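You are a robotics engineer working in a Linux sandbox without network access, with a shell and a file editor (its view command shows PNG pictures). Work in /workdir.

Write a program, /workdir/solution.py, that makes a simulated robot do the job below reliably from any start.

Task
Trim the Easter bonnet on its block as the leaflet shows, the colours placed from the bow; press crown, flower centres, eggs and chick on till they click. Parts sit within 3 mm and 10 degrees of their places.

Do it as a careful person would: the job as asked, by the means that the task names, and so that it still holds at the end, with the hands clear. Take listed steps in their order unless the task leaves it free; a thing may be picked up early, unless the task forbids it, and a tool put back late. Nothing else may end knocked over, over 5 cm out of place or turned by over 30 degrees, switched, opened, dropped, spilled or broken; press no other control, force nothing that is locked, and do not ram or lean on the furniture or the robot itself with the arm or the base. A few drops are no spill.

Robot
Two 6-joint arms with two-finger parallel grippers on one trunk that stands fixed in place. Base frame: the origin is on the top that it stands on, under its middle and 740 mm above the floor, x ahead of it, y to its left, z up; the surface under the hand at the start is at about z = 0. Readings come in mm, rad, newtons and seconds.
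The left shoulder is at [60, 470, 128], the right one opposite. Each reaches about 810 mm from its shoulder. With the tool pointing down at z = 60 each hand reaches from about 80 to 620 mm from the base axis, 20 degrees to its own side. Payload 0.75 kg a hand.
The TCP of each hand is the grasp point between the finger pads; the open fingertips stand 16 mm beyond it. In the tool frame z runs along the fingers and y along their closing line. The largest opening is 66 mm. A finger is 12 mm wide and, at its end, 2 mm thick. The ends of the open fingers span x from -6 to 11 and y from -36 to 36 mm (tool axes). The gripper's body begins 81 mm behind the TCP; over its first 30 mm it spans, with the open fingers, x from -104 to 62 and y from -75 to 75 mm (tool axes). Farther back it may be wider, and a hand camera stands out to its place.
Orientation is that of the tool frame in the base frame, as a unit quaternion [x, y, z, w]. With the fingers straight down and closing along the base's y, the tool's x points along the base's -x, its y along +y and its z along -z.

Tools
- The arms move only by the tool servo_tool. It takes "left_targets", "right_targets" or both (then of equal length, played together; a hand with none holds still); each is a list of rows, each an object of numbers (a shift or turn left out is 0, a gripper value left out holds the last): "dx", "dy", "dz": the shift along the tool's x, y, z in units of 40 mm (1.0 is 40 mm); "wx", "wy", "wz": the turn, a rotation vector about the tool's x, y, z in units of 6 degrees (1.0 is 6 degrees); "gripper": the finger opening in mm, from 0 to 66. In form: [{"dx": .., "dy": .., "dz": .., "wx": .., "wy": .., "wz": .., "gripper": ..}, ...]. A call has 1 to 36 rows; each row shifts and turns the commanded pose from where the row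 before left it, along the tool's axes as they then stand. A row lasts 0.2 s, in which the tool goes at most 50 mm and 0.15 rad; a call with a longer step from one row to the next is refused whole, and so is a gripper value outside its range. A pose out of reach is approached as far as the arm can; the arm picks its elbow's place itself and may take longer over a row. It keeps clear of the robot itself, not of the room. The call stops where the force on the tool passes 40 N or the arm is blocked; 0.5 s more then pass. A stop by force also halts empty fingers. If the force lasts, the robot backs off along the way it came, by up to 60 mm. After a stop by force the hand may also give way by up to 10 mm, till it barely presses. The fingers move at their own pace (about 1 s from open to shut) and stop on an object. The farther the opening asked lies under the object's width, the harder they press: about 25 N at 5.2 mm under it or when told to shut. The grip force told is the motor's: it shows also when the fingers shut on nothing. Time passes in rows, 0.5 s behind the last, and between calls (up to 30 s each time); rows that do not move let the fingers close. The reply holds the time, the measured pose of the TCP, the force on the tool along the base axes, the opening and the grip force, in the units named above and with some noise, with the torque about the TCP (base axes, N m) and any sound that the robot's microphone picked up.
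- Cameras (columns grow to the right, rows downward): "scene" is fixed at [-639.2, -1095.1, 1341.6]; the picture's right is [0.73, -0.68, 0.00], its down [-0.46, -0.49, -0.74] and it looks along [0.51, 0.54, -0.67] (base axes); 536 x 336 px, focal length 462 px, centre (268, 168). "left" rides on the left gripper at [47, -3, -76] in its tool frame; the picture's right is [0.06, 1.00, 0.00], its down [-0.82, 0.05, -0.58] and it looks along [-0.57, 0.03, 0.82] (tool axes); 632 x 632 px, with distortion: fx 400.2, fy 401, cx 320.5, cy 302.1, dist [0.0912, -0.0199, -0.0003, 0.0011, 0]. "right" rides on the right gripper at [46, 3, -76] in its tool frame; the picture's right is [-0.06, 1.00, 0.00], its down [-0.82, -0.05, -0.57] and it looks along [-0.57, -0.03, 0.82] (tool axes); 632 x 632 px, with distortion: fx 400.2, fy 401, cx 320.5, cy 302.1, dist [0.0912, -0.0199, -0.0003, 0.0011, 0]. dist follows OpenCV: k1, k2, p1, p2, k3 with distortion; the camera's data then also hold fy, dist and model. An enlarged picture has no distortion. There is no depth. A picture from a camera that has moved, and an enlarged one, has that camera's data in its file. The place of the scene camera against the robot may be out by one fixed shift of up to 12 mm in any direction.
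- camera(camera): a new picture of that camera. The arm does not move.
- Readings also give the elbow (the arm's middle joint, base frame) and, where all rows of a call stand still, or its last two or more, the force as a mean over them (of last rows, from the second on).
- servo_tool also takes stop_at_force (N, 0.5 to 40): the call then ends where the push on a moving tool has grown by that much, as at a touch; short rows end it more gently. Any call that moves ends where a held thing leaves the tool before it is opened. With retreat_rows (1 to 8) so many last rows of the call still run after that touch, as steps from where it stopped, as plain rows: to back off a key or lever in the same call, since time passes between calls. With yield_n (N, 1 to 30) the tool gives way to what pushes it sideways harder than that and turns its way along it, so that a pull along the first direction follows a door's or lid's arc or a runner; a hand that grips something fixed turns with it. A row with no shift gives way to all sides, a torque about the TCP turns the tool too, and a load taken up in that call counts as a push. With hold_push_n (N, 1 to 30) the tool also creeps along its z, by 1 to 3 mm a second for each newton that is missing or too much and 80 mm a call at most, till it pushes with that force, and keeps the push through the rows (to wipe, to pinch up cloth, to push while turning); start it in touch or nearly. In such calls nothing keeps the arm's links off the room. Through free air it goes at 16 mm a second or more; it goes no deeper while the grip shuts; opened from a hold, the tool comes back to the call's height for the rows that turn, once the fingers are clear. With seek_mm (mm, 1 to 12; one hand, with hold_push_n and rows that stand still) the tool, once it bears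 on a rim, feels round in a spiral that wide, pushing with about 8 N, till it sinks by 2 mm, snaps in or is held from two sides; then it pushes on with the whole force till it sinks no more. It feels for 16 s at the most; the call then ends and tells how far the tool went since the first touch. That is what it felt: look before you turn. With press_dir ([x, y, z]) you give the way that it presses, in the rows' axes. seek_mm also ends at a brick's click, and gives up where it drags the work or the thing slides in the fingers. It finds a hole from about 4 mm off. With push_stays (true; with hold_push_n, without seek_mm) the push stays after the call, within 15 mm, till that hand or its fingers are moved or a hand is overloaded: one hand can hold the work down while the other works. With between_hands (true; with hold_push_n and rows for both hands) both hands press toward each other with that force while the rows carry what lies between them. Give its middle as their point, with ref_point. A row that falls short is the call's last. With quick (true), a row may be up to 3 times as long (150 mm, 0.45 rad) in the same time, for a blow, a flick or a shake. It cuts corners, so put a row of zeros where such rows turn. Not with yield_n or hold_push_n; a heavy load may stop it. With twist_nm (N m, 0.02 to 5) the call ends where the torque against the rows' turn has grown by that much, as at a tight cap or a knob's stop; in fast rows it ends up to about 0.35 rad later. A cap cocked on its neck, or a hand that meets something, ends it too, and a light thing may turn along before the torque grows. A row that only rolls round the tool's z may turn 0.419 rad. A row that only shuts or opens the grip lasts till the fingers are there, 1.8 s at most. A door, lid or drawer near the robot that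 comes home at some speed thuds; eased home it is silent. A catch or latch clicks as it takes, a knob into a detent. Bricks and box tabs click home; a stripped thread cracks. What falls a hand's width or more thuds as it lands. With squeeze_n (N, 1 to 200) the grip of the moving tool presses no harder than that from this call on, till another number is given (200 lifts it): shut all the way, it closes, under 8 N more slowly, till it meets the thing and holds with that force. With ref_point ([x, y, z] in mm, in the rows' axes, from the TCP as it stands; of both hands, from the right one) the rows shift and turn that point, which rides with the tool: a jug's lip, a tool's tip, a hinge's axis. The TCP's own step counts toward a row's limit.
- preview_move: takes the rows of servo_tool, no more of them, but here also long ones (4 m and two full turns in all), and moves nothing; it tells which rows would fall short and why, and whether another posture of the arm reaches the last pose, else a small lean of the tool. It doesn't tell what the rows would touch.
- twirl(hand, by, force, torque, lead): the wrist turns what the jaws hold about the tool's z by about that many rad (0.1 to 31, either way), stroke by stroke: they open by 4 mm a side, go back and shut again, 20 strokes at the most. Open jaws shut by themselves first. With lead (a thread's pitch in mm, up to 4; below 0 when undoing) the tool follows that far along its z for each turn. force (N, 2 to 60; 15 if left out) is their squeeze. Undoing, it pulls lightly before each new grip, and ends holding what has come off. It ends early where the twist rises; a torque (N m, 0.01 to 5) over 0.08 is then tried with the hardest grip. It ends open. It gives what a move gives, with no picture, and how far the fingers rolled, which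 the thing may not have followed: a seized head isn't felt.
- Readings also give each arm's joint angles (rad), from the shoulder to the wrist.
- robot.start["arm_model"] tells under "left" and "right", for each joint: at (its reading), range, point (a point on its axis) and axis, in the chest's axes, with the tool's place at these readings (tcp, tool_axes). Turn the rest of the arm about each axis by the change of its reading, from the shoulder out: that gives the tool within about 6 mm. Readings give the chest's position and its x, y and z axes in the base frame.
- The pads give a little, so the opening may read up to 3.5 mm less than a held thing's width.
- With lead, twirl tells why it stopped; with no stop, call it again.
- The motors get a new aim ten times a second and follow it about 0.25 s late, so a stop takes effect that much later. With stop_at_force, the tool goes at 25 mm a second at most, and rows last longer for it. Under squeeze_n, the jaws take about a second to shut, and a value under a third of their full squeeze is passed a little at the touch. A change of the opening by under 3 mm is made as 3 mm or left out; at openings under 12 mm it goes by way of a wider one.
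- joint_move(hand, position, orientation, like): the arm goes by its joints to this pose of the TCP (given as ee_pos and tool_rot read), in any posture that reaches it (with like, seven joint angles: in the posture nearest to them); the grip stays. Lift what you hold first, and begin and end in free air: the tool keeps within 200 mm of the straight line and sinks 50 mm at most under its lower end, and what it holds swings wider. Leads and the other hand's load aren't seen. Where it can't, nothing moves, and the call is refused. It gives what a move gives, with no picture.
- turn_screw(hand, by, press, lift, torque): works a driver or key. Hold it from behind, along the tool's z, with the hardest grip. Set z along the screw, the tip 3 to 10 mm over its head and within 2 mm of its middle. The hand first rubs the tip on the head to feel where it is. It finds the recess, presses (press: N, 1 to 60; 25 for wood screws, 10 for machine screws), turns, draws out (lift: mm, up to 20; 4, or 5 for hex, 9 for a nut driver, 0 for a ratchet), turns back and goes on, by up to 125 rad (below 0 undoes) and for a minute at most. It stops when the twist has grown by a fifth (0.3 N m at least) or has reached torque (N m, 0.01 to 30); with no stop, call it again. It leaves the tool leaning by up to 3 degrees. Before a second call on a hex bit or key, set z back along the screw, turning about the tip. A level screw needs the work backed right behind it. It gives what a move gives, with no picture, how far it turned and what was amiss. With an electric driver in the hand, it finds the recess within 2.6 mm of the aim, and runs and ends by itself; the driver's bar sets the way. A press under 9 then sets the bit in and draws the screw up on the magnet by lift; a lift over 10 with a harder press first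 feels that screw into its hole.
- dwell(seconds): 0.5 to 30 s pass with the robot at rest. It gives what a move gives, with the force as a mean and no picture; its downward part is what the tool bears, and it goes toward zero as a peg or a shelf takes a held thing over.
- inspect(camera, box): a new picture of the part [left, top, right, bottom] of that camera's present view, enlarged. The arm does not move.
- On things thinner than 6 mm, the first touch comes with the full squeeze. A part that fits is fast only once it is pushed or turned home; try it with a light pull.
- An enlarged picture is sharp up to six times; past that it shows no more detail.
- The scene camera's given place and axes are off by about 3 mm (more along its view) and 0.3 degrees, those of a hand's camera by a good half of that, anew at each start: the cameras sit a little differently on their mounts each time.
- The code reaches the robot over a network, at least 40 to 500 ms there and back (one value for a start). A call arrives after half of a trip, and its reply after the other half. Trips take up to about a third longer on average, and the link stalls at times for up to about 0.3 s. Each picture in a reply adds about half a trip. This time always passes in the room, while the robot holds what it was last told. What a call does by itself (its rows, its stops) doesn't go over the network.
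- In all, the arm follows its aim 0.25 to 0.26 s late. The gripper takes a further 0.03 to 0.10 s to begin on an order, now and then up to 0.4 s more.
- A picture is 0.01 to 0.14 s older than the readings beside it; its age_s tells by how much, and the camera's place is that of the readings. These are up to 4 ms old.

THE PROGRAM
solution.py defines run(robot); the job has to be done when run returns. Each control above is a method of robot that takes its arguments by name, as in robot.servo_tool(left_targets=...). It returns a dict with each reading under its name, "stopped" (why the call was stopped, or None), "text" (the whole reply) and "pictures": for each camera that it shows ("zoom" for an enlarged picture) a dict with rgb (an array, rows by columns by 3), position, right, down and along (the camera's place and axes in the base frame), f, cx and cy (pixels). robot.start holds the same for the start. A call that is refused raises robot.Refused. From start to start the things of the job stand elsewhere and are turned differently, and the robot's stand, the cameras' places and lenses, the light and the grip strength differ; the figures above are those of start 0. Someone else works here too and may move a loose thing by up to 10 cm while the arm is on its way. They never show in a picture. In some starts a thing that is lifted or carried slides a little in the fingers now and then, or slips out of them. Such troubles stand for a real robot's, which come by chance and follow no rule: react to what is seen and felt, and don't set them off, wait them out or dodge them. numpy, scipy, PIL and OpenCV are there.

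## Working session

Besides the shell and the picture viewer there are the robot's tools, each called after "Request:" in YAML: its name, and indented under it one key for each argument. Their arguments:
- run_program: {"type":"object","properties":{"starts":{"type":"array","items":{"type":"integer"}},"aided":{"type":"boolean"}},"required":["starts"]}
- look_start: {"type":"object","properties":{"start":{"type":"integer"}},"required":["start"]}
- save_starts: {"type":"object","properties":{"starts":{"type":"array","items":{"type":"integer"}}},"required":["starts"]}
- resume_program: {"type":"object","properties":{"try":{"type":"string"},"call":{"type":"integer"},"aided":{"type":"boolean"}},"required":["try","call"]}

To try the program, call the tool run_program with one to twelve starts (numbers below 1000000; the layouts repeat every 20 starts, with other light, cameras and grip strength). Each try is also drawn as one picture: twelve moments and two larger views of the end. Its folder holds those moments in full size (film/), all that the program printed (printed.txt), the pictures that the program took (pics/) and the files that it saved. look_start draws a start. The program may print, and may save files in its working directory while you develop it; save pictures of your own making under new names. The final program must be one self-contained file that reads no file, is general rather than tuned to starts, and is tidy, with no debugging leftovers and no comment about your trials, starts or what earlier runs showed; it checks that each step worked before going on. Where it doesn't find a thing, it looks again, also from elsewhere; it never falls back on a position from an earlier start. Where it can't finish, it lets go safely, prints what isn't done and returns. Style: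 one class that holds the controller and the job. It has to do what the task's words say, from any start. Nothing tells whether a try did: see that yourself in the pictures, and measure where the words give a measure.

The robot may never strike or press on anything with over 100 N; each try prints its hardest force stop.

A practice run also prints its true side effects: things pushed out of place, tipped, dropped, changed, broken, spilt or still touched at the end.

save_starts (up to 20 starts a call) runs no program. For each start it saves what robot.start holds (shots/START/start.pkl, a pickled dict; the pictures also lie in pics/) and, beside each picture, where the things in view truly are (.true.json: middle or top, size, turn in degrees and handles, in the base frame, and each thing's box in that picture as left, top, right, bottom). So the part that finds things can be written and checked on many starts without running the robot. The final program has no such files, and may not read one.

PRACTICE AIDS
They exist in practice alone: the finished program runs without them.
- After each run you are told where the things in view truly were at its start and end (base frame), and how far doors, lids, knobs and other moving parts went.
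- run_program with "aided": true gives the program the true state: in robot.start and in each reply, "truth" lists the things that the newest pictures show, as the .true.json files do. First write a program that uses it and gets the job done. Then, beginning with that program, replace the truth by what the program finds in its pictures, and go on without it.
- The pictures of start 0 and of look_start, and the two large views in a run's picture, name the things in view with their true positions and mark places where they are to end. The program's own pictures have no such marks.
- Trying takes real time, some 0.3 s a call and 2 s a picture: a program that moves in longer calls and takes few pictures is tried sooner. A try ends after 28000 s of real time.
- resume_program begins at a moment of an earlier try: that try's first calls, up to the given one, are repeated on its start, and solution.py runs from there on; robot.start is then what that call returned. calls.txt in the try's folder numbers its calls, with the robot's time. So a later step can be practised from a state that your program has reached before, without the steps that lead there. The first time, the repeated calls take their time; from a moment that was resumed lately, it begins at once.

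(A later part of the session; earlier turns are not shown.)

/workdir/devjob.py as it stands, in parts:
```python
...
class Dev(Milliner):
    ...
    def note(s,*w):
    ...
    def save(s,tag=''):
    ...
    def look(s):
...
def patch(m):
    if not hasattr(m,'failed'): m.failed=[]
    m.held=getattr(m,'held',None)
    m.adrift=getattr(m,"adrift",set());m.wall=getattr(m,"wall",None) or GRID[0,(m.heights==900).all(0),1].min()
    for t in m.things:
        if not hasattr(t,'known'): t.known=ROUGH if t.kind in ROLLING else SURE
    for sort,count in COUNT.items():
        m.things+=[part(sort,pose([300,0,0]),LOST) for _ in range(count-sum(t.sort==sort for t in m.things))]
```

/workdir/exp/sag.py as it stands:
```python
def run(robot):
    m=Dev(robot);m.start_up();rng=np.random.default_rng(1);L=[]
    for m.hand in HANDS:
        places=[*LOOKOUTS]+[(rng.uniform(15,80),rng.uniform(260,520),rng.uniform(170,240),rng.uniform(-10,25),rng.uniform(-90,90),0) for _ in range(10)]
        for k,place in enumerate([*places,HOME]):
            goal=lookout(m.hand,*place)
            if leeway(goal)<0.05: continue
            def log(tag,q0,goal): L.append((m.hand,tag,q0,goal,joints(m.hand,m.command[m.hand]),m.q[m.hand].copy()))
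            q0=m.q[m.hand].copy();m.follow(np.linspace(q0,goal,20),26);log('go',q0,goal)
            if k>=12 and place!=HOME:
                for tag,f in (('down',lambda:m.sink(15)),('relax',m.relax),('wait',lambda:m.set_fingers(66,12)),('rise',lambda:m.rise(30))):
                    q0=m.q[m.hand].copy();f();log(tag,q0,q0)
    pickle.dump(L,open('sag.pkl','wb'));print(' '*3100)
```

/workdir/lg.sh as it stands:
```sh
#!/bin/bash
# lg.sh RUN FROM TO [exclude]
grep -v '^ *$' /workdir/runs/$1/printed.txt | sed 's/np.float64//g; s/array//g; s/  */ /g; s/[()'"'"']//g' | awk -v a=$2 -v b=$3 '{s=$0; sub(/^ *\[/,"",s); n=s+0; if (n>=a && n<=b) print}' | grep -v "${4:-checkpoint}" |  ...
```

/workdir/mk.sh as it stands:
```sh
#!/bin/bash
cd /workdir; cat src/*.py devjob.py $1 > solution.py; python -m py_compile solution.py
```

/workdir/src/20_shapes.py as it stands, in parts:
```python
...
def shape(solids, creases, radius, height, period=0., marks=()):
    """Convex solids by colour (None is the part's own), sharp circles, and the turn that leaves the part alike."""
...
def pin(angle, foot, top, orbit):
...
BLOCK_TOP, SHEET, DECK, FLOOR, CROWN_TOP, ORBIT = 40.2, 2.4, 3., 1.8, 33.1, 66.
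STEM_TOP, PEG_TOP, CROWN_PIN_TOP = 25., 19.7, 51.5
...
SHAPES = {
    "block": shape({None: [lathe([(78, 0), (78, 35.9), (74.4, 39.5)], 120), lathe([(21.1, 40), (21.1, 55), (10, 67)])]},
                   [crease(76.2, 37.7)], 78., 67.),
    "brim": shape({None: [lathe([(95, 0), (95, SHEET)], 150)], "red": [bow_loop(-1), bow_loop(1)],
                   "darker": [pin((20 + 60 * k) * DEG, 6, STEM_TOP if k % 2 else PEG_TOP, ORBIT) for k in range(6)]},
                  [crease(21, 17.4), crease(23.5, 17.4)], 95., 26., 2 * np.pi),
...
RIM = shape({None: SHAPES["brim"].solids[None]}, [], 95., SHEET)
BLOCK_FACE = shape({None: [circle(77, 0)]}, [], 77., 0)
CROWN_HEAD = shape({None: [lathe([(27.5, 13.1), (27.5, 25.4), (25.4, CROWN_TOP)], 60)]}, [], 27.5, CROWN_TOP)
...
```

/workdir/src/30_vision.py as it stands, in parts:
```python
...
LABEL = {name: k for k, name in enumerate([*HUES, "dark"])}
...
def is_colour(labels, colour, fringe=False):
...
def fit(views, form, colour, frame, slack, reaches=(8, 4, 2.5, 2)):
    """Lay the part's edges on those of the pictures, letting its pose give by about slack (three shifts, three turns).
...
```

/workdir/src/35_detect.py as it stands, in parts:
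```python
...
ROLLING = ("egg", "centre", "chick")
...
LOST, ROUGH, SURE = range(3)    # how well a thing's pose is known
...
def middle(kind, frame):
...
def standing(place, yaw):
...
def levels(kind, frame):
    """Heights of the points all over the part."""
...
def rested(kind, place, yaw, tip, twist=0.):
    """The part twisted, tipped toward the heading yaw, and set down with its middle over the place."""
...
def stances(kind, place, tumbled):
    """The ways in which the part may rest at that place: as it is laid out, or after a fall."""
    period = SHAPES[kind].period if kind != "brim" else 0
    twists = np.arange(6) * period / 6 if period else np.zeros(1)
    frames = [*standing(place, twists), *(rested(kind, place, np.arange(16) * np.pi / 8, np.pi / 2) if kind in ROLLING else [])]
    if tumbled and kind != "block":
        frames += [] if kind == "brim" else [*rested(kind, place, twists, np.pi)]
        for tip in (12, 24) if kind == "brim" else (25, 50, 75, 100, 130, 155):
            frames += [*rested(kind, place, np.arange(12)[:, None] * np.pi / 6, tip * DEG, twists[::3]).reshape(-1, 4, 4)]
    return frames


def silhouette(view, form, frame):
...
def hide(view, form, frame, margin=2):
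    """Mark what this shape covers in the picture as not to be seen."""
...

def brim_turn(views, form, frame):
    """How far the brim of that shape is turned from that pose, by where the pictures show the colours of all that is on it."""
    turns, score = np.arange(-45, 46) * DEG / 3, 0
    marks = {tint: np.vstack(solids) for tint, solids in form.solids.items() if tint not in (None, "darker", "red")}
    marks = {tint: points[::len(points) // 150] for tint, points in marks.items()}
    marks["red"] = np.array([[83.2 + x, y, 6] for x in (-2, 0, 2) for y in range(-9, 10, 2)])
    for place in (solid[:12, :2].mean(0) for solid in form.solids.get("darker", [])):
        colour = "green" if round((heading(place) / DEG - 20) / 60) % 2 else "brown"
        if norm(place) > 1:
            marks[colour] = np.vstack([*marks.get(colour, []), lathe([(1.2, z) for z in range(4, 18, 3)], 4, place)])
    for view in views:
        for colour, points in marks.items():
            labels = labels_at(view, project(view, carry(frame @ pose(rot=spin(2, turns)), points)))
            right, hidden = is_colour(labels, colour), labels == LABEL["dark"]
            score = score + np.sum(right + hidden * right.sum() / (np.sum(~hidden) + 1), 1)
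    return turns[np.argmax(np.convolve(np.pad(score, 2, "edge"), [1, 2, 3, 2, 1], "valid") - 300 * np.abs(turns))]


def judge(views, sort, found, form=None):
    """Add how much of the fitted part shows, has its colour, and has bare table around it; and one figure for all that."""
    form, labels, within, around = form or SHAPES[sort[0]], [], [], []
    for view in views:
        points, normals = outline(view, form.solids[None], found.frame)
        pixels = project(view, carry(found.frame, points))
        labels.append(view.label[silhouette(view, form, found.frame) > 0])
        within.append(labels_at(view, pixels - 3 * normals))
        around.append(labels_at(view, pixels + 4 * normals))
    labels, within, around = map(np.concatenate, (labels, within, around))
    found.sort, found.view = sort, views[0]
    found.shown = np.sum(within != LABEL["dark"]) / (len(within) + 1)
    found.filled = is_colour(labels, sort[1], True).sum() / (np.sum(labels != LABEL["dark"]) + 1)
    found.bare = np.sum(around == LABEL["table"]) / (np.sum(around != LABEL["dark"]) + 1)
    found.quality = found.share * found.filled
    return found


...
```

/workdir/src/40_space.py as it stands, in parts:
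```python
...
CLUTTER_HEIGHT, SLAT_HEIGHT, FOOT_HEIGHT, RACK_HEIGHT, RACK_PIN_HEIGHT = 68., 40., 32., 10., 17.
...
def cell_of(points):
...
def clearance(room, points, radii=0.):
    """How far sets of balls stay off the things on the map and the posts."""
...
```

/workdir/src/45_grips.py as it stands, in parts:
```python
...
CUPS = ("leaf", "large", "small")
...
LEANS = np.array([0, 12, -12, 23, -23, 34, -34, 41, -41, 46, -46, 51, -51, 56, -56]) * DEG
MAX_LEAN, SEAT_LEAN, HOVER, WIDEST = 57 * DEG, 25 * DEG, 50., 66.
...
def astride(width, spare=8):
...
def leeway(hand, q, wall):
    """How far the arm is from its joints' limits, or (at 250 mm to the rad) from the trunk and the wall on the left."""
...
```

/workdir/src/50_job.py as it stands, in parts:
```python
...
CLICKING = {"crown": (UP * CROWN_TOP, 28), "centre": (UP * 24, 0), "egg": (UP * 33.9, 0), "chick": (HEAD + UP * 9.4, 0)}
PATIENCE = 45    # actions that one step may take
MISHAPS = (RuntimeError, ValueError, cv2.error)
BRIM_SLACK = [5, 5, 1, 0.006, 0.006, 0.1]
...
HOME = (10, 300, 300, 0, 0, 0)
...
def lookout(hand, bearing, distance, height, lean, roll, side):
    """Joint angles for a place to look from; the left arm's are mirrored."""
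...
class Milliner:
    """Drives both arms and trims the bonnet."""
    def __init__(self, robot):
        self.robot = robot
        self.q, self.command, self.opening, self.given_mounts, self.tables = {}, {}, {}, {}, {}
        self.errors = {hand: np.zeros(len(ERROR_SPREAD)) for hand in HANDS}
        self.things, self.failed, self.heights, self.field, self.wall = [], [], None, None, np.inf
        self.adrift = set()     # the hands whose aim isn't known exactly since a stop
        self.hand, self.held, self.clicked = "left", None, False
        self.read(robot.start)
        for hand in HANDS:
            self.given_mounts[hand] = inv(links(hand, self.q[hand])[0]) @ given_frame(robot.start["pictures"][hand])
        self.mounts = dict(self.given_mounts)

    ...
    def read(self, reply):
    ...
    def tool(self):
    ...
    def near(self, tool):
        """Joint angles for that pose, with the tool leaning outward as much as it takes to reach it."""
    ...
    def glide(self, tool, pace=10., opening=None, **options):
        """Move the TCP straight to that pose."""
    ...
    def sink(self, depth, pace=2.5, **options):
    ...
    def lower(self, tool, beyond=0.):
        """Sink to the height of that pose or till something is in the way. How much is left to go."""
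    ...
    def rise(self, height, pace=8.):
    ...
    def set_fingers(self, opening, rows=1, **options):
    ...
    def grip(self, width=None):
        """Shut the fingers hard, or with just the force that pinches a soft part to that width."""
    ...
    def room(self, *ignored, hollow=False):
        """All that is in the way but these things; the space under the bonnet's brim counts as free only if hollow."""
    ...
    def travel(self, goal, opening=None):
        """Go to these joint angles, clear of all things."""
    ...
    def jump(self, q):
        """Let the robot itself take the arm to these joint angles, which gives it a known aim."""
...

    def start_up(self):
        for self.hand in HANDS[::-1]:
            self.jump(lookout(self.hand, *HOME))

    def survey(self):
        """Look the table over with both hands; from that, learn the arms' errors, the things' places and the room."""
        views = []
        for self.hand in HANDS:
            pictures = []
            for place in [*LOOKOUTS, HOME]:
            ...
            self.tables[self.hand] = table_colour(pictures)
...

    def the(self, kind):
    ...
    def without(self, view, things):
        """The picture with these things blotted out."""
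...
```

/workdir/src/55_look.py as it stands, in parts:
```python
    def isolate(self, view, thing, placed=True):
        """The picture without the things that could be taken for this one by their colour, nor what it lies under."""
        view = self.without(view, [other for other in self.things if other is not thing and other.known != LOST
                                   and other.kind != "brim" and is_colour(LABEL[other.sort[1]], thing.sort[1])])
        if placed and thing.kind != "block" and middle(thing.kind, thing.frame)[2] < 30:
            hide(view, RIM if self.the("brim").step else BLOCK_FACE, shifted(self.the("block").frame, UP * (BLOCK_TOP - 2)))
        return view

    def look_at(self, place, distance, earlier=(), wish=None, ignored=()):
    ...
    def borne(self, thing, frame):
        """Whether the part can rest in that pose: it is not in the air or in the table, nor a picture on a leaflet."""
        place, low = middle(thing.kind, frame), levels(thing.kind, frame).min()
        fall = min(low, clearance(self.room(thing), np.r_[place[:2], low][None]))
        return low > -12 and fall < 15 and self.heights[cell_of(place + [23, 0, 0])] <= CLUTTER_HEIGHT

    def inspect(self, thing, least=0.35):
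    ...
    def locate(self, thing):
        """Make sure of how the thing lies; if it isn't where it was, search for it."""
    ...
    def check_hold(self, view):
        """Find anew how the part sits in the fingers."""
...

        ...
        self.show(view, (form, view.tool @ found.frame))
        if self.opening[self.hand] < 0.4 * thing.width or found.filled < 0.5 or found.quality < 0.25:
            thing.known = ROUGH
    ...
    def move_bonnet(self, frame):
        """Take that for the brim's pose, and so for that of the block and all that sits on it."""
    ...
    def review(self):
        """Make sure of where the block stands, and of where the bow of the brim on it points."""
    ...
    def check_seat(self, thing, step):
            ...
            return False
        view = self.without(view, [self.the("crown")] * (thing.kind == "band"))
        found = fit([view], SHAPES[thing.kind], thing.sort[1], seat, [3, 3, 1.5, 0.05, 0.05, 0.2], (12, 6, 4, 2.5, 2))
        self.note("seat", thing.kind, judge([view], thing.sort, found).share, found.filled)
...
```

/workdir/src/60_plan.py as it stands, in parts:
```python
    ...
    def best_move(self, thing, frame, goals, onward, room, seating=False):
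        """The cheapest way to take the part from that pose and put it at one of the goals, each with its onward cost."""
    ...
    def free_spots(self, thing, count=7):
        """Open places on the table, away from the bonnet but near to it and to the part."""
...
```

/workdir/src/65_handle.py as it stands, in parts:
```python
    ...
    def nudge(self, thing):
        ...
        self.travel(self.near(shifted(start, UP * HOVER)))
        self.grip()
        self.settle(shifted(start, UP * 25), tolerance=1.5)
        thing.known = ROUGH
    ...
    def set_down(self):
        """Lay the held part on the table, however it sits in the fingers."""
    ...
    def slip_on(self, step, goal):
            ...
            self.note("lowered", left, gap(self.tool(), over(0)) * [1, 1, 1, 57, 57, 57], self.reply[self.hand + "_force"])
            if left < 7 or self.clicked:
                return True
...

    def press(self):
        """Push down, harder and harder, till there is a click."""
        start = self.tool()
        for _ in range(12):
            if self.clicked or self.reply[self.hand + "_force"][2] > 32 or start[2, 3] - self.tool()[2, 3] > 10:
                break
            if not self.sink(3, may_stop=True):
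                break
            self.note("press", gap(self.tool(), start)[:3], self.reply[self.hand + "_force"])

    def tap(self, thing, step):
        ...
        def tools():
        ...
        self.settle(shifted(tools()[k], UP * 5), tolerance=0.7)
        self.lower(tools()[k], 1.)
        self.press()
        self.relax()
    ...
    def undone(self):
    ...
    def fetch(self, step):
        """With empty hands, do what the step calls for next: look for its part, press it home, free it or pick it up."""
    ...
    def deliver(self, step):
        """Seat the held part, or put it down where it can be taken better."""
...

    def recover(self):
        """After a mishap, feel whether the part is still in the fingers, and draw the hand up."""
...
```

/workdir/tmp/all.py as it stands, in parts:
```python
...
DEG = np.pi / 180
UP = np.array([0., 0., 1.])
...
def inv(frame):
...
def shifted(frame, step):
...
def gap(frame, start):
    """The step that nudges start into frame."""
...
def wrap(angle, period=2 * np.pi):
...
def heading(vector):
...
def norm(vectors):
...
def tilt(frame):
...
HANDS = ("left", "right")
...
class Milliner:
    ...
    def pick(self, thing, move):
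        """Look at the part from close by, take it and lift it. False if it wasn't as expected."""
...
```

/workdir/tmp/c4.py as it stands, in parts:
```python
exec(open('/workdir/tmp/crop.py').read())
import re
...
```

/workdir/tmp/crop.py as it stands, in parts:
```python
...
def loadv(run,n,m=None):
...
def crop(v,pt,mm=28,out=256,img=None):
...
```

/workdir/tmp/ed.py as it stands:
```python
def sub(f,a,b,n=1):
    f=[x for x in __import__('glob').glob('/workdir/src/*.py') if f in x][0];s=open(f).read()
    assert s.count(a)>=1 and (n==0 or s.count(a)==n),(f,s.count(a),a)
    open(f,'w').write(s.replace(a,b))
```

```bash
cd /workdir && head -12 tmp/p1.py; cat > tmp/b1.py <<'EOF'
import sys;A=sys.argv[1:]
exec(open('/workdir/tmp/crop.py').read())
import re,copy
OLD=open('/workdir/old/src_c/35_detect.py').read()
ns=dict(globals());exec(OLD[OLD.index('def brim_turn'):OLD.index('def judge')],ns);old_turn=ns['brim_turn']
CROWNED = shape({**SHAPES["brim"].solids, "darker": [*SHAPES["brim"].solids["darker"], pin(0, 37, DECK + CROWN_PIN_TOP, 0)]},[], 95., 54.)
def old_check(self, views):
    brim, held = self.the("brim"), [self.held] if self.held else []
    on_top = [thing for thing in self.things if thing.step and thing is not brim]
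    frame = standing([*brim.frame[:2, 3], BLOCK_TOP], heading(brim.frame[:3, 0]))
    masked = [self.without(view, on_top + held) for view in views]
    rim = fit(masked, RIM, "straw", frame, BRIM_SLACK, (16, 8, 4, 2))
    frame = standing([*rim.frame[:2, 3], BLOCK_TOP], heading(frame[:3, 0]) + old_turn(masked, rim.frame))
    masked = [self.without(view, [thing for thing in on_top if thing.kind in ROLLING] + held) for view in views]
    found = fit(masked, CROWNED if self.the("crown").step else SHAPES["brim"], "straw", frame, BRIM_SLACK, (6, 3, 2, 2))
    if rim.share > 0.4: self.move_bonnet(found.frame)
    return rim.share>0.4
rng=np.random.default_rng(0);R=[]
for s in A:
    run=f'050_start{s}';ns_=[int(l[1:].split()[0]) for l in open(f'/workdir/runs/{run}/printed.txt') if '] bonnet' in l];m=None;prev=None
    for n in ns_:
        m,v=loadv(run,n,m);m.note=m.show=lambda *a:None
        tr=[t for t in v.truth if 'brim' in t['name']]
        if not tr or not m.the('brim').step: continue
        yaw=(tr[0]['yaw']-90)*DEG;c=np.array(tr[0]['centre'])
        views=[prev,v] if prev is not None and n-prev.n<=4 else [v];prev=v
        out=[];d=rng.choice([-3,3])*DEG;f0=standing(m.the('brim').frame[:3,3],yaw+d);t0=time.process_time()
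        for f in (old_check,Milliner.check_bonnet):
            m.move_bonnet(f0.copy());t0=time.process_time();ok=f(m,views);out.append(wrap(heading(m.the('brim').frame[:3,0])-yaw)/DEG if ok else np.nan)
        R.append((int(s),n,len(views),sum(bool(t.step) for t in m.things),*out,time.process_time()-t0))
R=np.array(R);np.save('/workdir/tmp/b1.npy',R)
for s in A:
    r=R[R[:,0]==int(s)]
    print(s,'n',len(r),'old',np.nanmedian(r[:,4]).round(1),np.nanstd(r[:,4]).round(2),'new',np.nanmedian(r[:,5]).round(1),np.nanstd(r[:,5]).round(2),'cpu',r[:,6].mean().round(2))
    for x in r:
        if abs(x[5]-np.nanmedian(r[:,5]))>1.5 or abs(x[4]-np.nanmedian(r[:,5]))>2.5: print('   ',x[1:6].round(1))
EOF
time python tmp/b1.py 2 4 15 18
```

```text
import glob,sys,linecache
_s=''.join(open(_f).read() for _f in sorted(glob.glob('/workdir/src/*.py'))+['/workdir/devjob.py'])
linecache.cache['/ALL']=(len(_s),None,_s.splitlines(True),'/ALL');exec(compile(_s,'/ALL','exec'))
def offline(ck):
    m=Dev.__new__(Dev);m.__dict__.update(pickle.load(open(ck,'rb')));m.robot=SimpleNamespace(n=0,time=0);m.field=distance_field(m.heights);patch(m);return m
2 n 48 old 0.5 1.61 new 0.5 0.4 cpu 0.13
    [433.    1.    6.   -5.4  -0.1]
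    [979.    1.   14.   -3.8  -0.3]
    [982.    2.   14.   -7.3  -0. ]
4 n 54 old -0.2 1.47 new -0.2 0.23 cpu 0.17
    [837.    1.   14.   -3.7  -0.4]
    [1250.     1.    18.     8.7   -0.3]
    [1253.     2.    18.    -2.8   -0.2]
    [1350.     1.    19.    -4.    -0.3]
15 n 72 old 0.4 1.56 new 0.5 0.45 cpu 0.17
    [401.    1.    6.   -4.7   0.7]
    [528.    1.    8.   -3.1  -1.9]
    [1417.     1.    18.    -2.8    0. ]
    [1420.     2.    18.    -5.8   -0.1]
    [1484.     1.    19.    -4.1   -0.1]
    [1522.     1.    19.    -3.2    0.4]
    [1525.     2.    19.    -4.1    0.4]
    [1563.     1.    19.    -3.5    0.7]
    [1625.     2.    19.    -3.     0.8]
18 n 60 old -0.6 1.33 new -0.7 0.36 cpu 0.18
    [290.    1.    6.    1.8  -1.1]
    [432.    1.   10.   -3.6  -0.5]
    [655.    1.   14.    3.2  -0.3]
    [658.    2.   14.   -7.7  -0.3]
    [1035.     1.    18.     2.9   -1. ]
real	1m6.137s
user	1m5.528s
sys	0m0.261s
```

```bash
cd /workdir && python tmp/b1.py 0 3 7 8 11 12 19 & cd /workdir; sed 's/\[-3,3\]/[-8,8]/; s/or abs(x\[4\]-np.nanmedian(r\[:,5\]))>2.5//' tmp/b1.py > tmp/b2.py; python tmp/b2.py 2 15 18 12 > tmp/b2.txt; wait; echo; cat tmp/b2.txt
```

```text
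0 n 11 old 0.3 0.15 new 0.3 0.15 cpu 0.06
3 n 18 old 0.0 0.34 new 0.0 0.23 cpu 0.06
7 n 6 old -0.3 0.09 new -0.3 0.07 cpu 0.04
8 n 24 old -0.1 0.7 new -0.1 0.35 cpu 0.08
    [360.    1.    7.    2.9   0.1]
11 n 6 old 0.1 0.04 new 0.1 0.03 cpu 0.06
12 n 27 old 0.6 0.61 new 0.6 0.3 cpu 0.12
    [365.    1.    7.   -2.    0.8]
19 n 10 old -1.1 0.48 new -1.1 0.23 cpu 0.07

2 n 48 old 0.4 2.07 new 0.5 0.61 cpu 0.13
    [511.    1.    7.    8.1   3.6]
15 n 72 old 0.4 2.86 new 0.5 0.43 cpu 0.12
    [528.    1.    8.   -4.9  -1.8]
18 n 60 old -0.6 2.5 new -0.7 0.36 cpu 0.17
12 n 27 old 0.6 0.59 new 0.6 1.23 cpu 0.11
    [365.    1.    7.   -2.   -5.8]
```

```bash
cd /workdir && for f in runs/050_start*/printed.txt; do grep -B2 "isn't in the fingers" $f | grep -E "hold|MISHAP" | sed 's/  */ /g' | cut -c1-150 | sed "s/^/${f:14:2} /" | head -12; done; echo; python - <<'EOF'
import glob,re,numpy as np,collections
Q=collections.defaultdict(list)
for f in glob.glob('/workdir/runs/050_start*/printed.txt'):
    kind=None
    for l in open(f):
        if ' gripped ' in l: kind=l.split('gripped')[1].split()[0]
        if '] hold ' in l:
            a=l.split('hold')[1].split();Q[kind].append((float(a[0]),float(a[1])))
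for k,v in Q.items():
    v=np.array(v);print(k,len(v),'share',np.percentile(v[:,0],[0,5,25,50]).round(2),'filled',np.percentile(v[:,1],[0,5,25,50]).round(2))
EOF
```

```text
19 [151 358s l] hold 0.49 0.48 [ 0.08 -0.03 -0.12 0.21 0.2 0.38] 60.7
19 [151 358s l] MISHAP the part isn't in the fingers as it was ('band', 'lilac') [339.79 -25.22 88.79] @ check_hold:1473 < slip_on:1792 < deliver:1891 < 
19 [356 814s l] hold 0.52 0.49 [ 0.03 -0.05 -0.03 0.12 0.12 -0.8 ] 60.5
19 [356 814s l] MISHAP the part isn't in the fingers as it was ('band', 'lilac') [340.96 -25.82 90.99] @ check_hold:1473 < slip_on:1792 < deliver:1891 < 

brim 46 share [0.21 0.79 0.84 0.87] filled [0.88 0.88 0.9  0.9 ]
crown 44 share [0.78 0.84 0.92 0.96] filled [0.97 0.97 0.97 0.98]
band 64 share [0.49 0.55 0.62 0.71] filled [0.48 0.6  0.74 0.84]
leaf 123 share [0.15 0.28 0.68 0.74] filled [0.67 0.94 0.97 0.97]
large 100 share [0.6  0.7  0.85 0.9 ] filled [0.78 0.82 0.88 0.97]
small 72 share [0.39 0.49 0.66 0.83] filled [0.76 0.78 0.85 0.94]
centre 110 share [0.11 0.66 0.74 0.84] filled [0.94 0.94 0.96 0.97]
egg 88 share [0.37 0.55 0.74 0.85] filled [0.91 0.93 0.95 0.96]
nest 12 share [0.79 0.8  0.82 0.86] filled [0.97 0.97 0.97 0.97]
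chick 36 share [0.63 0.67 0.74 0.78] filled [0.94 0.94 0.96 0.97]sed: -e expression #1, char 8: unknown option to 's'
sed: -e expression #1, char 8: unknown option to 's'
sed: -e expression #1, char 8: unknown option to 's'
sed: -e expression #1, char 8: unknown option to 's'
sed: -e expression #1, char 8: unknown option to 's'
sed: -e expression #1, char 8: unknown option to 's'
```

```bash
cd /workdir && python - <<'EOF'
import glob,re,numpy as np,collections
for f in sorted(glob.glob('/workdir/runs/050_start*/printed.txt')):
    kind=None;L=[l for l in open(f) if l.strip()]
    for i,l in enumerate(L):
        if ' gripped ' in l: kind=l.split('gripped')[1].split()[0]
        if '] hold ' in l:
            a=l.split('hold')[1].split()
            if float(a[0])<0.5: print(f[18:-12],kind,re.sub(' +',' ',l.strip()),'|',re.sub(' +',' ',L[i+1].split(']',1)[1].strip())[:40])
EOF
```

```text
start0 leaf [268 638s r] hold 0.15 0.93 [18.71 4.7 -4.54 -0.12 41.29 -2.64] 5.7 | MISHAP the part isn't in the fingers as 
start0 leaf [294 705s r] hold 0.23 0.89 [ 4.39 10.41 -1.9 -0.77 44.2 3.18] 0.0 | MISHAP the part isn't in the fingers as 
start0 leaf [319 760s r] hold 0.21 0.79 [ 21.32 -9.89 -10.52 -0.91 78. 6.28] 2.9 | MISHAP the part isn't in the fingers as 
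start0 leaf [347 843s r] hold 0.19 0.67 [13.13 10.12 -6.28 1.64 69.17 -0.14] 0.0 | MISHAP the part isn't in the fingers as Traceback (most recent call last):
  File "<stdin>", line 8, in <module>
IndexError: list index out of range
```

```bash
cd /workdir && python - <<'EOF'
import glob,re,numpy as np,collections
for f in sorted(glob.glob('/workdir/runs/050_start*/printed.txt')):
    kind=None;L=[l for l in open(f) if l.strip()]+['] ']
    for i,l in enumerate(L):
        if ' gripped ' in l: kind=l.split('gripped')[1].split()[0]
        if '] hold ' in l:
            a=l.split('hold')[1].split()
            if float(a[0])<0.5: print(f[14:-12],kind,re.sub(' +',' ',l.strip()),'|',re.sub(' +',' ',L[i+1].split(']',1)[-1].strip())[:30])
EOF
./lg.sh 050_start0 235 300 | head -60
```

```text
050_start0 leaf [268 638s r] hold 0.15 0.93 [18.71 4.7 -4.54 -0.12 41.29 -2.64] 5.7 | MISHAP the part isn't in the f
050_start0 leaf [294 705s r] hold 0.23 0.89 [ 4.39 10.41 -1.9 -0.77 44.2 3.18] 0.0 | MISHAP the part isn't in the f
050_start0 leaf [319 760s r] hold 0.21 0.79 [ 21.32 -9.89 -10.52 -0.91 78. 6.28] 2.9 | MISHAP the part isn't in the f
050_start0 leaf [347 843s r] hold 0.19 0.67 [13.13 10.12 -6.28 1.64 69.17 -0.14] 0.0 | MISHAP the part isn't in the f
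050_start0 leaf [436 1052s l] hold 0.15 0.94 [ -8.91 -0.03 0.54 4.05 -33.22 2.54] 47.9 | Stopped: the part isn't in the
050_start15 small [576 1221s r] hold 0.44 0.85 [ 2.95 0.23 -6.16 -0.13 36.64 0.74] 31.8 | entered [ -1.32 -2.26 4.47 -35
050_start18 egg [759 2156s l] hold 0.44 0.93 [ 2.77 -0.71 -3.57 1.2 -6.28 0.93] 18.8 | entered [-2.98 -0.64 3.51 -3.2
050_start19 band [151 358s l] hold 0.49 0.48 [ 0.08 -0.03 -0.12 0.21 0.2 0.38] 60.7 | MISHAP the part isn't in the f
050_start2 leaf [230 551s l] hold 0.29 0.94 [ -4.87 1.74 -2.34 -1.28 -50.01 1.58] 46.2 | entered [ -0.93 -3.93 2.92 -45
050_start2 leaf [233 563s l] hold 0.28 0.94 [-0.07 0.13 -0.87 -0.61 -0.95 0.45] 46.2 | bonnet 0.98 173.0 [ 0.28 -1.46
050_start2 leaf [236 569s l] hold 0.29 0.95 [ 0.05 0.09 -0.09 -0.64 -0.05 -0.3 ] 46.2 | bonnet 0.99 225.0 [-0.17 0.09 
050_start2 leaf [247 593s l] hold 0.26 0.94 [ 0.99 0.47 -0.91 0.3 -1.3 -2.78] 46.2 | MISHAP the part isn't in the f
050_start2 centre [1024 2478s l] hold 0.11 0.96 [ 2.54 0.61 -3.1 -0.16 -20.19 -0.09] 0.0 | MISHAP the part isn't in the f
050_start3 brim [69 207s l] hold 0.21 0.9 [-0.13 -0.22 1.67 0.27 -0.73 -0.09] 46.4 | MISHAP the part isn't in the f
050_start4 small [461 1081s r] hold 0.47 0.96 [ 0.91 -0.22 -0.35 0.02 -1.12 -0.6 ] 31.8 | hold 0.52 0.97 [ 0.13 -0.04 -0
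050_start4 egg [913 2334s r] hold 0.38 0.93 [ 0.79 -1.36 -0.67 2.07 -37.94 0.22] 19.9 | plan [inf inf inf inf inf]
050_start4 egg [915 2348s r] hold 0.37 0.94 [ 0.08 0.04 0.18 0.12 -0.56 -0.03] 19.9 | settled 0 [-0.88 -1.26 -3.1 ]
050_start8 small [473 1026s r] hold 0.47 0.87 [-0.78 -0.03 -1.7 -0.38 10.81 -2.52] 31.8 | plan [ inf 11.02]
050_start8 small [476 1038s r] hold 0.39 0.85 [ 0.12 -0.08 -0.56 -0.17 1.85 -0.29] 31.8 | settled 0 [-0.39 0.47 -1.94]
[240 568s r] gripped leaf 0.55 52.1 2.0 [0.65 0.45 0.66]
[242 570s r] searched
[242 570s r] hold 0.69 0.98 [-1.38 0.07 3.46 0.18 -3.32 -0.28] 48.1
[242 570s r] route 408 388
 [243] TEXT [stopped in row 23 right hand: the held thing left the tool; the commanded pose is now the measured one] []
[243 578s r] MISHAP stopped in row 23 right hand: the held thing left the tool; the commanded pose is now the measured one leaf, green [302.95 -47.13 
[248 589s r] sweep leaf, green leaf, 0.87, [317., -65., 49.], 0
[253 606s r] inspect leaf, green 0.81 0.98 0.79 [317.27 -64.99 47.82] 1 41.44
[253 606s r] in_place leaf [-12.24 -32.29 -1.39 0.79 -0.51 6.66]
[253 606s r] move leaf, green, 200 leaf, green 3.35 right True 0.58 0.23 [317.27 -64.99 47.82] 1.12
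[255 615s r] refit leaf 0.94 0.97 [ 0.03 -1.02 1.79 -0.4 0.36 0.18] 1.0 1
[259 625s r] settled 2 [-0.23 0.11 -0.65]
[260 625s r] refit leaf 0.9 0.97 [ 0.32 -0.1 0.12 -0.27 0.1 -0. ] 1.0 0
[264 630s r] refit leaf 0.88 0.97 [-0.06 0.05 0.06 0. 0.04 -0. ] 0.96 0
 [266] TEXT [stopped in row 6 right hand: the held thing left the tool; the commanded pose is now the measured one] []
[266 636s r] gripped leaf 0.07 43.8 0.1 [1.54 1.01 5.7 ]
[268 638s r] searched
[268 638s r] hold 0.15 0.93 [18.71 4.7 -4.54 -0.12 41.29 -2.64] 5.7
[268 638s r] MISHAP the part isnt in the fingers as it was leaf, green [319.15 -60.33 112.29] @ check_hold:1473 < pick:1705 < fetch:1877 < trim:1927
[273 648s r] sweep leaf, green leaf, 0.89, [334., -62., 48.], 0
[278 664s r] inspect leaf, green 0.86 0.98 0.84 [333.87 -61.59 48.44] 1 42.06
[278 664s r] in_place leaf [ 4.43 -28.98 -0.77 -0.12 -1.14 6.33]
[278 664s r] move leaf, green, 200 leaf, green 2.9 right True 0.55 0.23 [333.87 -61.59 48.44] 1.12
[281 682s r] refit leaf 0.94 0.98 [ 0.78 -0.08 1.46 0.08 1. 0.33] 1.0 0
[285 692s r] settled 2 [-0.49 -0.19 -0.88]
[286 692s r] refit leaf 0.91 0.97 [ 0.23 0.07 0.06 -0.12 0.16 -0.07] 1.0 0
[290 698s r] refit leaf 0.88 0.98 [ 0.07 -0.05 -0.29 -0.03 0.04 0.01] 0.97 0
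 [292] TEXT [stopped in row 5 right hand: the held thing left the tool; the commanded pose is now the measured one] []
[292 703s r] gripped leaf -0.1 41.6 0.0 [1.01 0.99 3.87]
[294 705s r] searched
[294 705s r] hold 0.23 0.89 [ 4.39 10.41 -1.9 -0.77 44.2 3.18] 0.0
[294 705s r] MISHAP the part isnt in the fingers as it was leaf, green [333.62 -58.18 110.81] @ check_hold:1473 < pick:1705 < fetch:1877 < trim:1927
[299 715s r] sweep leaf, green leaf, 0.88, [338., -45., 49.], 1
```

```bash
cd /workdir && ./lg.sh 050_start3 55 85 | head -40; python mont.py 3 0.6 runs/050_start3/d_66.jpg runs/050_start3/d_69.jpg runs/050_start19/d_151.jpg
```

```text
[57 171s l] refit brim 0.96 0.95 [-0.24 -0.15 0.07 0.2 0.04 0.03] 0.83 0
[60 178s l] settled 1 [0.46 0.31 0.5 ]
[61 178s l] refit brim 0.92 0.98 [ 0.67 -0.33 0.52 -0.12 -0.05 -0.01] 0.5 0
[64 197s l] refit brim 0.91 0.99 [ 1.43 1.48 -0.44 -0.76 0.37 0.25] 0.48 1
[65 199s l] gripped brim 0.06 46.4 32.4 [-1.13 -0.52 0.06]
[67 202s l] hold 0.89 0.99 [ 0.06 0.06 0.26 -0.72 -0.24 0.17] 46.4
[69 207s l] searched
[69 207s l] hold 0.21 0.9 [-0.13 -0.22 1.67 0.27 -0.73 -0.09] 46.4
[69 207s l] MISHAP the part isnt in the fingers as it was brim, straw [331.23 142.52 114.39] @ check_hold:1473 < slip_on:1783 < deliver:1891 < trim:19
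[74 220s l] settled 0 [-0.36 -1.34 -0.67]
[76 222s l] put 3.21 [ 1.06 0.85 3.19 -0.29 -0.56 0.27]
[83 238s l] inspect brim, straw 0.99 0.95 0.95 [302.33 362.29 13.3 ] 0 -0.25
[83 238s l] in_place brim [-28.18 220.86 -40.35 0.12 -0.31 3.27]
[83 238s l] move brim, straw, None brim, straw 1.77 left True 0.03 0.0 [302.33 362.29 13.3 ] 0.33
[85 245s l] refit brim 0.97 0.95 [ 0.32 -0.43 0.25 -0. 0.52 0.82] 0.82 0[ WARN:0@0.015] global loadsave.cpp:275 findDecoder imread_('runs/050_start3/d_66.jpg'): can't open/read file: check file path/integrity
Traceback (most recent call last):
  File "/workdir/mont.py", line 6, in <module>
    im=cv2.imread(f); im=cv2.resize(im,None,fx=sc,fy=sc,interpolation=cv2.INTER_CUBIC if sc>1 else cv2.INTER_AREA)
                         ~~~~~~~~~~^^^^^^^^^^^^^^^^^^^^^^^^^^^^^^^^^^^^^^^^^^^^^^^^^^^^^^^^^^^^^^^^^^^^^^^^^^^^^^^
cv2.error: OpenCV(4.12.0) /io/opencv/modules/imgproc/src/resize.cpp:4208: error: (-215:Assertion failed) !ssize.empty() in function 'resize'
```

View /workdir/tmp/m.png

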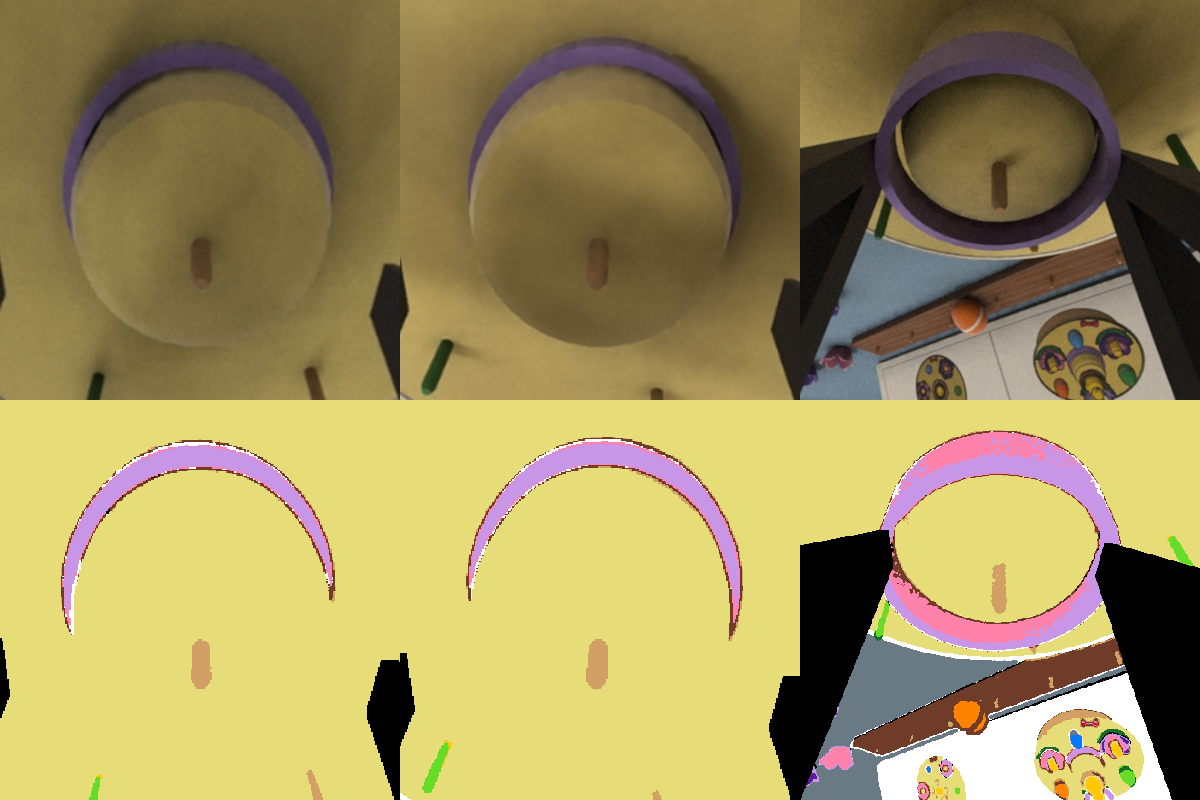

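```bash
cd /workdir && python mont.py 2 0.7 runs/050_start3/d_67.jpg runs/050_start3/d_69.jpg
```

```text
(no output)
```

View /workdir/tmp/m.png

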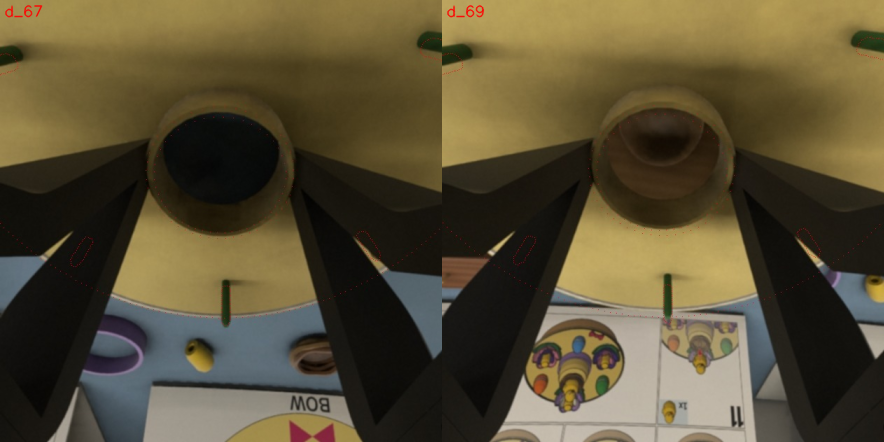

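```bash
cd /workdir && python - <<'EOF'
import glob,re,numpy as np,collections
Q=collections.defaultdict(list)
for f in sorted(glob.glob('/workdir/runs/050_start*/printed.txt')):
    kind=None
    for l in open(f):
        if ' gripped ' in l: kind=l.split('gripped')[1].split()[0]
        if '] lowered ' in l: Q[kind].append(round(float(l.split('lowered')[1].split()[0]),1))
for k,v in Q.items(): print(k,sorted(v))
EOF
grep -h -A6 "lowered" runs/050_start4/printed.txt | grep -E "press|lowered" | sed 's/  */ /g' | head -12
```

```text
brim [-1.4, -0.7, -0.7, -0.5, -0.4, -0.3, -0.3, -0.1, 0.4, 0.9, 2.2]
crown [-0.6, -0.6, -0.5, -0.4, -0.3, -0.3, -0.2, 0.1, 0.1, 0.1, 0.4]
band [-1.0, -0.9, -0.9, -0.8, -0.8, -0.8, -0.7, -0.7, -0.5, -0.3, -0.1]
leaf [-3.0, -2.0, -1.8, -1.5, -1.5, -1.4, -1.3, -1.3, -1.3, -1.2, -1.2, -1.1, -1.0, -1.0, -1.0, -0.9, -0.9, -0.8, -0.8, -0.7, -0.2, 0.1]
large [-1.2, -1.1, -0.9, -0.8, -0.8, -0.8, -0.8, -0.7, -0.7, -0.7, -0.7, -0.6, -0.6, -0.5, -0.3, -0.2, -0.1, -0.1, -0.0, 0.2]
small [-1.8, -0.8, -0.6, -0.5, -0.5, -0.5, -0.5, -0.5, -0.5, -0.4, -0.0, 0.2, 1.9]
centre [-0.4, 0.2, 0.7, 0.8, 0.8, 0.8, 1.0, 1.1, 1.1, 1.7, 6.2, 6.4]
egg [-3.4, -2.3, -1.8, -1.3, -1.2, -1.1, -0.8, -0.6, -0.5, 2.1]
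nest [0.8, 1.0, 1.4]
chick [0.0, 0.0, 0.0, 0.0, 0.0, 0.0, 0.0]
[90 258s l] lowered -0.66 [-0.35 -0.07 -0.66 -0.89 -0.64 -0.18] [1.1, -0.8, 6.6]
[124 321s l] lowered -0.53 [ 0.3 0.28 -0.53 -0.99 -0.51 -0.84] [3.2, -3.8, 14.1]
[158 394s l] lowered -0.77 [-0.6 0.02 -0.77 -0.99 -0.81 -0.54] [2.3, -3.2, 6.7]
[192 467s r] lowered -0.99 [-0.3 -0.88 -0.99 4.24 -3.64 0.1 ] [0.9, 3.0, 2.8]
[252 610s l] lowered -1.25 [ 1.73 -0.83 -1.25 -0.56 5.02 -0.12] [2.2, -2.0, 5.8]
[289 699s r] lowered -3.0 [-0.2 -0.67 -3. 6.25 1.56 0.04] [1.9, 4.0, 3.1]
[321 762s r] lowered -0.68 [-0.57 0.69 -0.68 1.13 -0.73 0.07] [0.9, 2.6, 7.3]
[356 839s l] lowered -0.64 [ 0.52 -0.45 -0.64 -1.3 -0.82 -0.28] [3.2, -4.3, 9.8]
[395 930s r] lowered -1.15 [-0.22 0.96 -1.15 1.44 -0.42 0.73] [1.1, 7.7, 8.7]
[445 1051s r] lowered -0.75 [-1.06 -0.62 -0.75 1.1 -1.06 -0.1 ] [1.8, 1.8, 10.6]
[480 1128s r] lowered 1.86 [-0.93 -0.89 1.86 -0.16 -0.27 -0.08] [0.1, 0.0, 1.4]
[516 1200s r] lowered 0.18 [ 0.33 0.56 0.18 0.95 -0.84 -0.11] [-0.1, 0.1, 6.3]
```

```bash
cd /workdir && cat > tmp/e.py <<'EOF'
exec(open('/workdir/tmp/ed.py').read())
# D
sub('35_','''        frames += [] if kind == "brim" else [*rested(kind, place, twists, np.pi)]
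        for tip in (12, 24) if kind == "brim" else (25, 50, 75, 100, 130, 155):
''','''        frames += [] if kind in ("brim", "band") else [*rested(kind, place, twists, np.pi)]
        for tip in {"brim": (12, 24), "band": (12, 25, 45, 65, 90)}.get(kind, (25, 50, 75, 100, 130, 155)):
''')
sub('55_','''        view = self.without(view, [other for other in self.things if other is not thing and other.known != LOST
                                   and other.kind != "brim" and is_colour(LABEL[other.sort[1]], thing.sort[1])])
        if placed and thing.kind != "block" and middle(thing.kind, thing.frame)[2] < 30:
            hide(view, RIM if self.the("brim").step else BLOCK_FACE, shifted(self.the("block").frame, UP * (BLOCK_TOP - 2)))
        return view
''','''        brim, crown = self.the("brim"), self.the("crown")
        masked = self.without(view, [other for other in self.things if other is not thing and other.known != LOST
                                     and other is not brim and is_colour(LABEL[other.sort[1]], thing.sort[1])])
        if thing.kind == "nest" and brim.step:
            masked.label = np.where(silhouette(view, RIM, brim.frame), view.label, masked.label)
        if thing.kind == "band" and crown.step:
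            hide(masked, CROWN_HEAD, crown.frame)
        if placed and thing.kind != "block" and middle(thing.kind, thing.frame)[2] < 30:
            hide(masked, RIM if brim.step else BLOCK_FACE, shifted(self.the("block").frame, UP * (BLOCK_TOP - 2)))
        return masked
''')
sub('55_','''        view = self.without(view, [self.the("crown")] * (thing.kind == "band"))
''','''        view = self.isolate(view, thing)
''')
sub('55_','''        if self.opening[self.hand] < 0.4 * thing.width or found.filled < 0.5 or found.quality < 0.25:''',
'''        if self.opening[self.hand] < 0.4 * thing.width or found.filled < 0.35 or found.share < 0.3:''')
# E
sub('55_','''        """Whether the part can rest in that pose: it is not in the air or in the table, nor a picture on a leaflet."""
        place, low = middle(thing.kind, frame), levels(thing.kind, frame).min()
        fall = min(low, clearance(self.room(thing), np.r_[place[:2], low][None]))
        return low > -12 and fall < 15 and self.heights[cell_of(place + [23, 0, 0])] <= CLUTTER_HEIGHT
''','''        """Whether the part can rest in that pose: not in the air, the table or a seated part, nor on the leaflet's page."""
        place, low = middle(thing.kind, frame), levels(thing.kind, frame).min()
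        fall = min(low, clearance(self.room(thing), np.r_[place[:2], low][None]))
        taken = any(other.step and other.sort == thing.sort and norm(middle(other.kind, other.frame) - place) < 12
                    for other in self.things)
        return low > -12 and fall < 15 and not taken and self.heights[cell_of(place + [23, 0, 0])] <= CLUTTER_HEIGHT
''')
# F
sub('65_','if left < 7 or self.clicked:','if left < 3.5 or self.clicked:')
sub('65_','''    def press(self):
        """Push down, harder and harder, till there is a click."""
        start = self.tool()
        for _ in range(12):
            if self.clicked or self.reply[self.hand + "_force"][2] > 32 or start[2, 3] - self.tool()[2, 3] > 10:
                break
            if not self.sink(3, may_stop=True):
                break
''','''    def press(self, sideways):
        """Push down, harder and harder, till there is a click; give up if the hand slides off sideways by that much."""
        start = self.tool()
        for _ in range(12):
            moved = gap(self.tool(), start)
            if self.clicked or self.reply[self.hand + "_force"][2] > 32 or moved[2] < -10 or norm(moved[:2]) > sideways:
                break
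            if not self.sink(3, may_stop=True):
                break
''')
sub('65_','''        self.lower(tools()[k], 1.)
        self.press()''','''        self.lower(tools()[k], 1.)
        self.press(5)''')
sub('65_','''                self.grip()
                self.press()''','''                self.grip()
                self.press(3)''')
# I
s=open('/workdir/src/65_handle.py').read()
a=s.index('    def recover(self):');b=s.index('def run(robot):')
s=s[:a]+'''    def advance(self):
        """Take the next action toward the first step that isn't done."""
        if self.held:
            self.deliver(self.undone()[0])
        elif self.the("block").known != SURE:
            self.review()
        else:
            self.fetch(self.undone()[0])

    def withdraw(self):
        """Put down what is held, and bring the hand up out of the way."""
        if self.held:
            self.set_down()
        self.travel(lookout(self.hand, *HOME), WIDEST)

    def recover(self):
        """After a mishap, feel whether the part is still in the fingers, and draw the hand up."""
        thing = self.held
        if thing:
            self.set_fingers(0, 8)
            if self.opening[self.hand] < 0.4 * thing.width:
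                self.held, thing.frame, thing.known = None, self.tool() @ thing.hold, LOST
                self.set_fingers(astride(thing.width, 4), 2)
        if self.leeway(self.q[self.hand]) < 0:
            self.sink(-50, 10, may_stop=True)
        elif self.tool()[2, 3] < 200:
            self.rise(30)
        if self.held and thing.known == SURE:
            self.check_hold(self.look())

    def attempt(self, action):
        """Carry out the action, after recovering from an earlier mishap. False if there is a new one."""
        try:
            if self.mishap:
                self.mishap = None
                self.recover()
            action()
        except MISHAPS + (self.robot.Refused,) as mishap:
            self.note("MISHAP", mishap, self.held and self.held.sort, self.tool()[:3, 3])
            self.mishap = str(mishap) or "an error"
        return not self.mishap

    def work(self):
        """Go through the steps till all are done or one has had all its tries; at the end the hands are empty and clear."""
        if any(self.attempt(self.survey) for _ in range(3)):
            spent = Counter()
            while (steps := self.undone()) and spent[steps[0]] < PATIENCE:
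                spent[steps[0]] += 1 if self.attempt(self.advance) else 3
            any(self.attempt(self.withdraw) for _ in range(5))
        if self.mishap:
            print("Stopped:", self.mishap)
        for (kind, colour), _ in self.undone():
            print(f"Not done: the {colour} {kind} isn't in its place.")


'''+s[b:]
open('/workdir/src/65_handle.py','w').write(s)
sub('50_','PATIENCE = 45','PATIENCE = 70')
sub('50_','self.hand, self.held, self.clicked = "left", None, False','self.hand, self.held, self.clicked, self.mishap = "left", None, False, None')
sub('50_','''    def start_up(self):
        for self.hand in HANDS[::-1]:
            self.jump(lookout(self.hand, *HOME))

''','')
sub('50_','''        views = []
        for self.hand in HANDS:
            pictures = []''','''        for self.hand in HANDS[::-1]:
            self.jump(lookout(self.hand, *HOME))
        views = []
        for self.hand in HANDS:
            pictures = []''')
EOF
python tmp/e.py && sed -i "s/^    m.held=getattr(m,'held',None)/    m.held=getattr(m,'held',None);m.mishap=None/" devjob.py && ./mk.sh exp/full.py && ls exp && cat exp/sag.py | head -30
```

```text
base.py
c1.py
e1.py
e10.py
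e11.py
e12.py
e13.py
e14.py
e15.py
e16.py
e17.py
e18.py
e19.py
e2.py
e20.py
e21.py
e22.py
e23.py
e3.py
e4.py
e5.py
e6.py
e7.py
e8.py
e9.py
full.py
r.py
sag.py
sv.py
vis.py
x.py
def run(robot):
    m=Dev(robot);m.start_up();rng=np.random.default_rng(1);L=[]
    for m.hand in HANDS:
        places=[*LOOKOUTS]+[(rng.uniform(15,80),rng.uniform(260,520),rng.uniform(170,240),rng.uniform(-10,25),rng.uniform(-90,90),0) for _ in range(10)]
        for k,place in enumerate([*places,HOME]):
            goal=lookout(m.hand,*place)
            if leeway(goal)<0.05: continue
            def log(tag,q0,goal): L.append((m.hand,tag,q0,goal,joints(m.hand,m.command[m.hand]),m.q[m.hand].copy()))
            q0=m.q[m.hand].copy();m.follow(np.linspace(q0,goal,20),26);log('go',q0,goal)
            if k>=12 and place!=HOME:
                for tag,f in (('down',lambda:m.sink(15)),('relax',m.relax),('wait',lambda:m.set_fingers(66,12)),('rise',lambda:m.rise(30))):
                    q0=m.q[m.hand].copy();f();log(tag,q0,q0)
    pickle.dump(L,open('sag.pkl','wb'));print(' '*3100)
```

```bash
cd /workdir && cat > exp/g1.py <<'EOF'
_src=open(__file__).read() if False else None
def all_grips(kind,frame,_g=grips):
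    global LEANS
    keep=LEANS;LEANS=np.array([56,-56,51,-51,46])*DEG
    try: return _g(kind,frame)
    finally: LEANS=keep
def flip(m,t):
    global grips,MAX_LEAN
    g0=grips;grips=all_grips
    try:
        spots=m.free_spots(t);yaws=np.arange(24)*np.pi/12
        goals=np.array([shifted(rested(t.kind,s,yaws,132*DEG,30*DEG),UP*12) for s in spots]).reshape(-1,4,4)
        MAX_LEAN=85*DEG
        move=m.best_move(t,t.frame,goals,0,m.room(t));m.note('flip',t.sort,move.cost)
        if move.cost==np.inf: return
        if not m.pick(t,move): m.rise(35);t.known=ROUGH;return
        tool=move.goal@inv(t.hold)
        m.travel(m.near(shifted(tool,UP*25)));m.glide(tool);m.held=None;t.frame=move.goal;t.known=ROUGH
        m.set_fingers(66,4);m.rise(50)
    finally: grips=g0;MAX_LEAN=57*DEG
def run(robot):
    m=Dev(robot);m.robot.cap=1100
    try:
        m.survey()
        for kind in ('large','leaf','small'):
            for t in [t for t in m.things if t.kind==kind and t.known==SURE][:2]:
                try:
                    flip(m,t)
                    if t.known!=SURE: m.locate(t)
                except MISHAPS as e: m.note('MISHAP',e);m.recover();m.held=None
                if tilt(t.frame)>2.5: break
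        m.travel(lookout(m.hand,*HOME),66);m.save()
    except Cap: pass
    print(' '*3100,m.robot.n,[(t.sort,round(tilt(t.frame)/DEG)) for t in m.things if t.kind in CUPS and tilt(t.frame)>.3])
EOF
./mk.sh exp/g1.py
```

```text
(no output)
```

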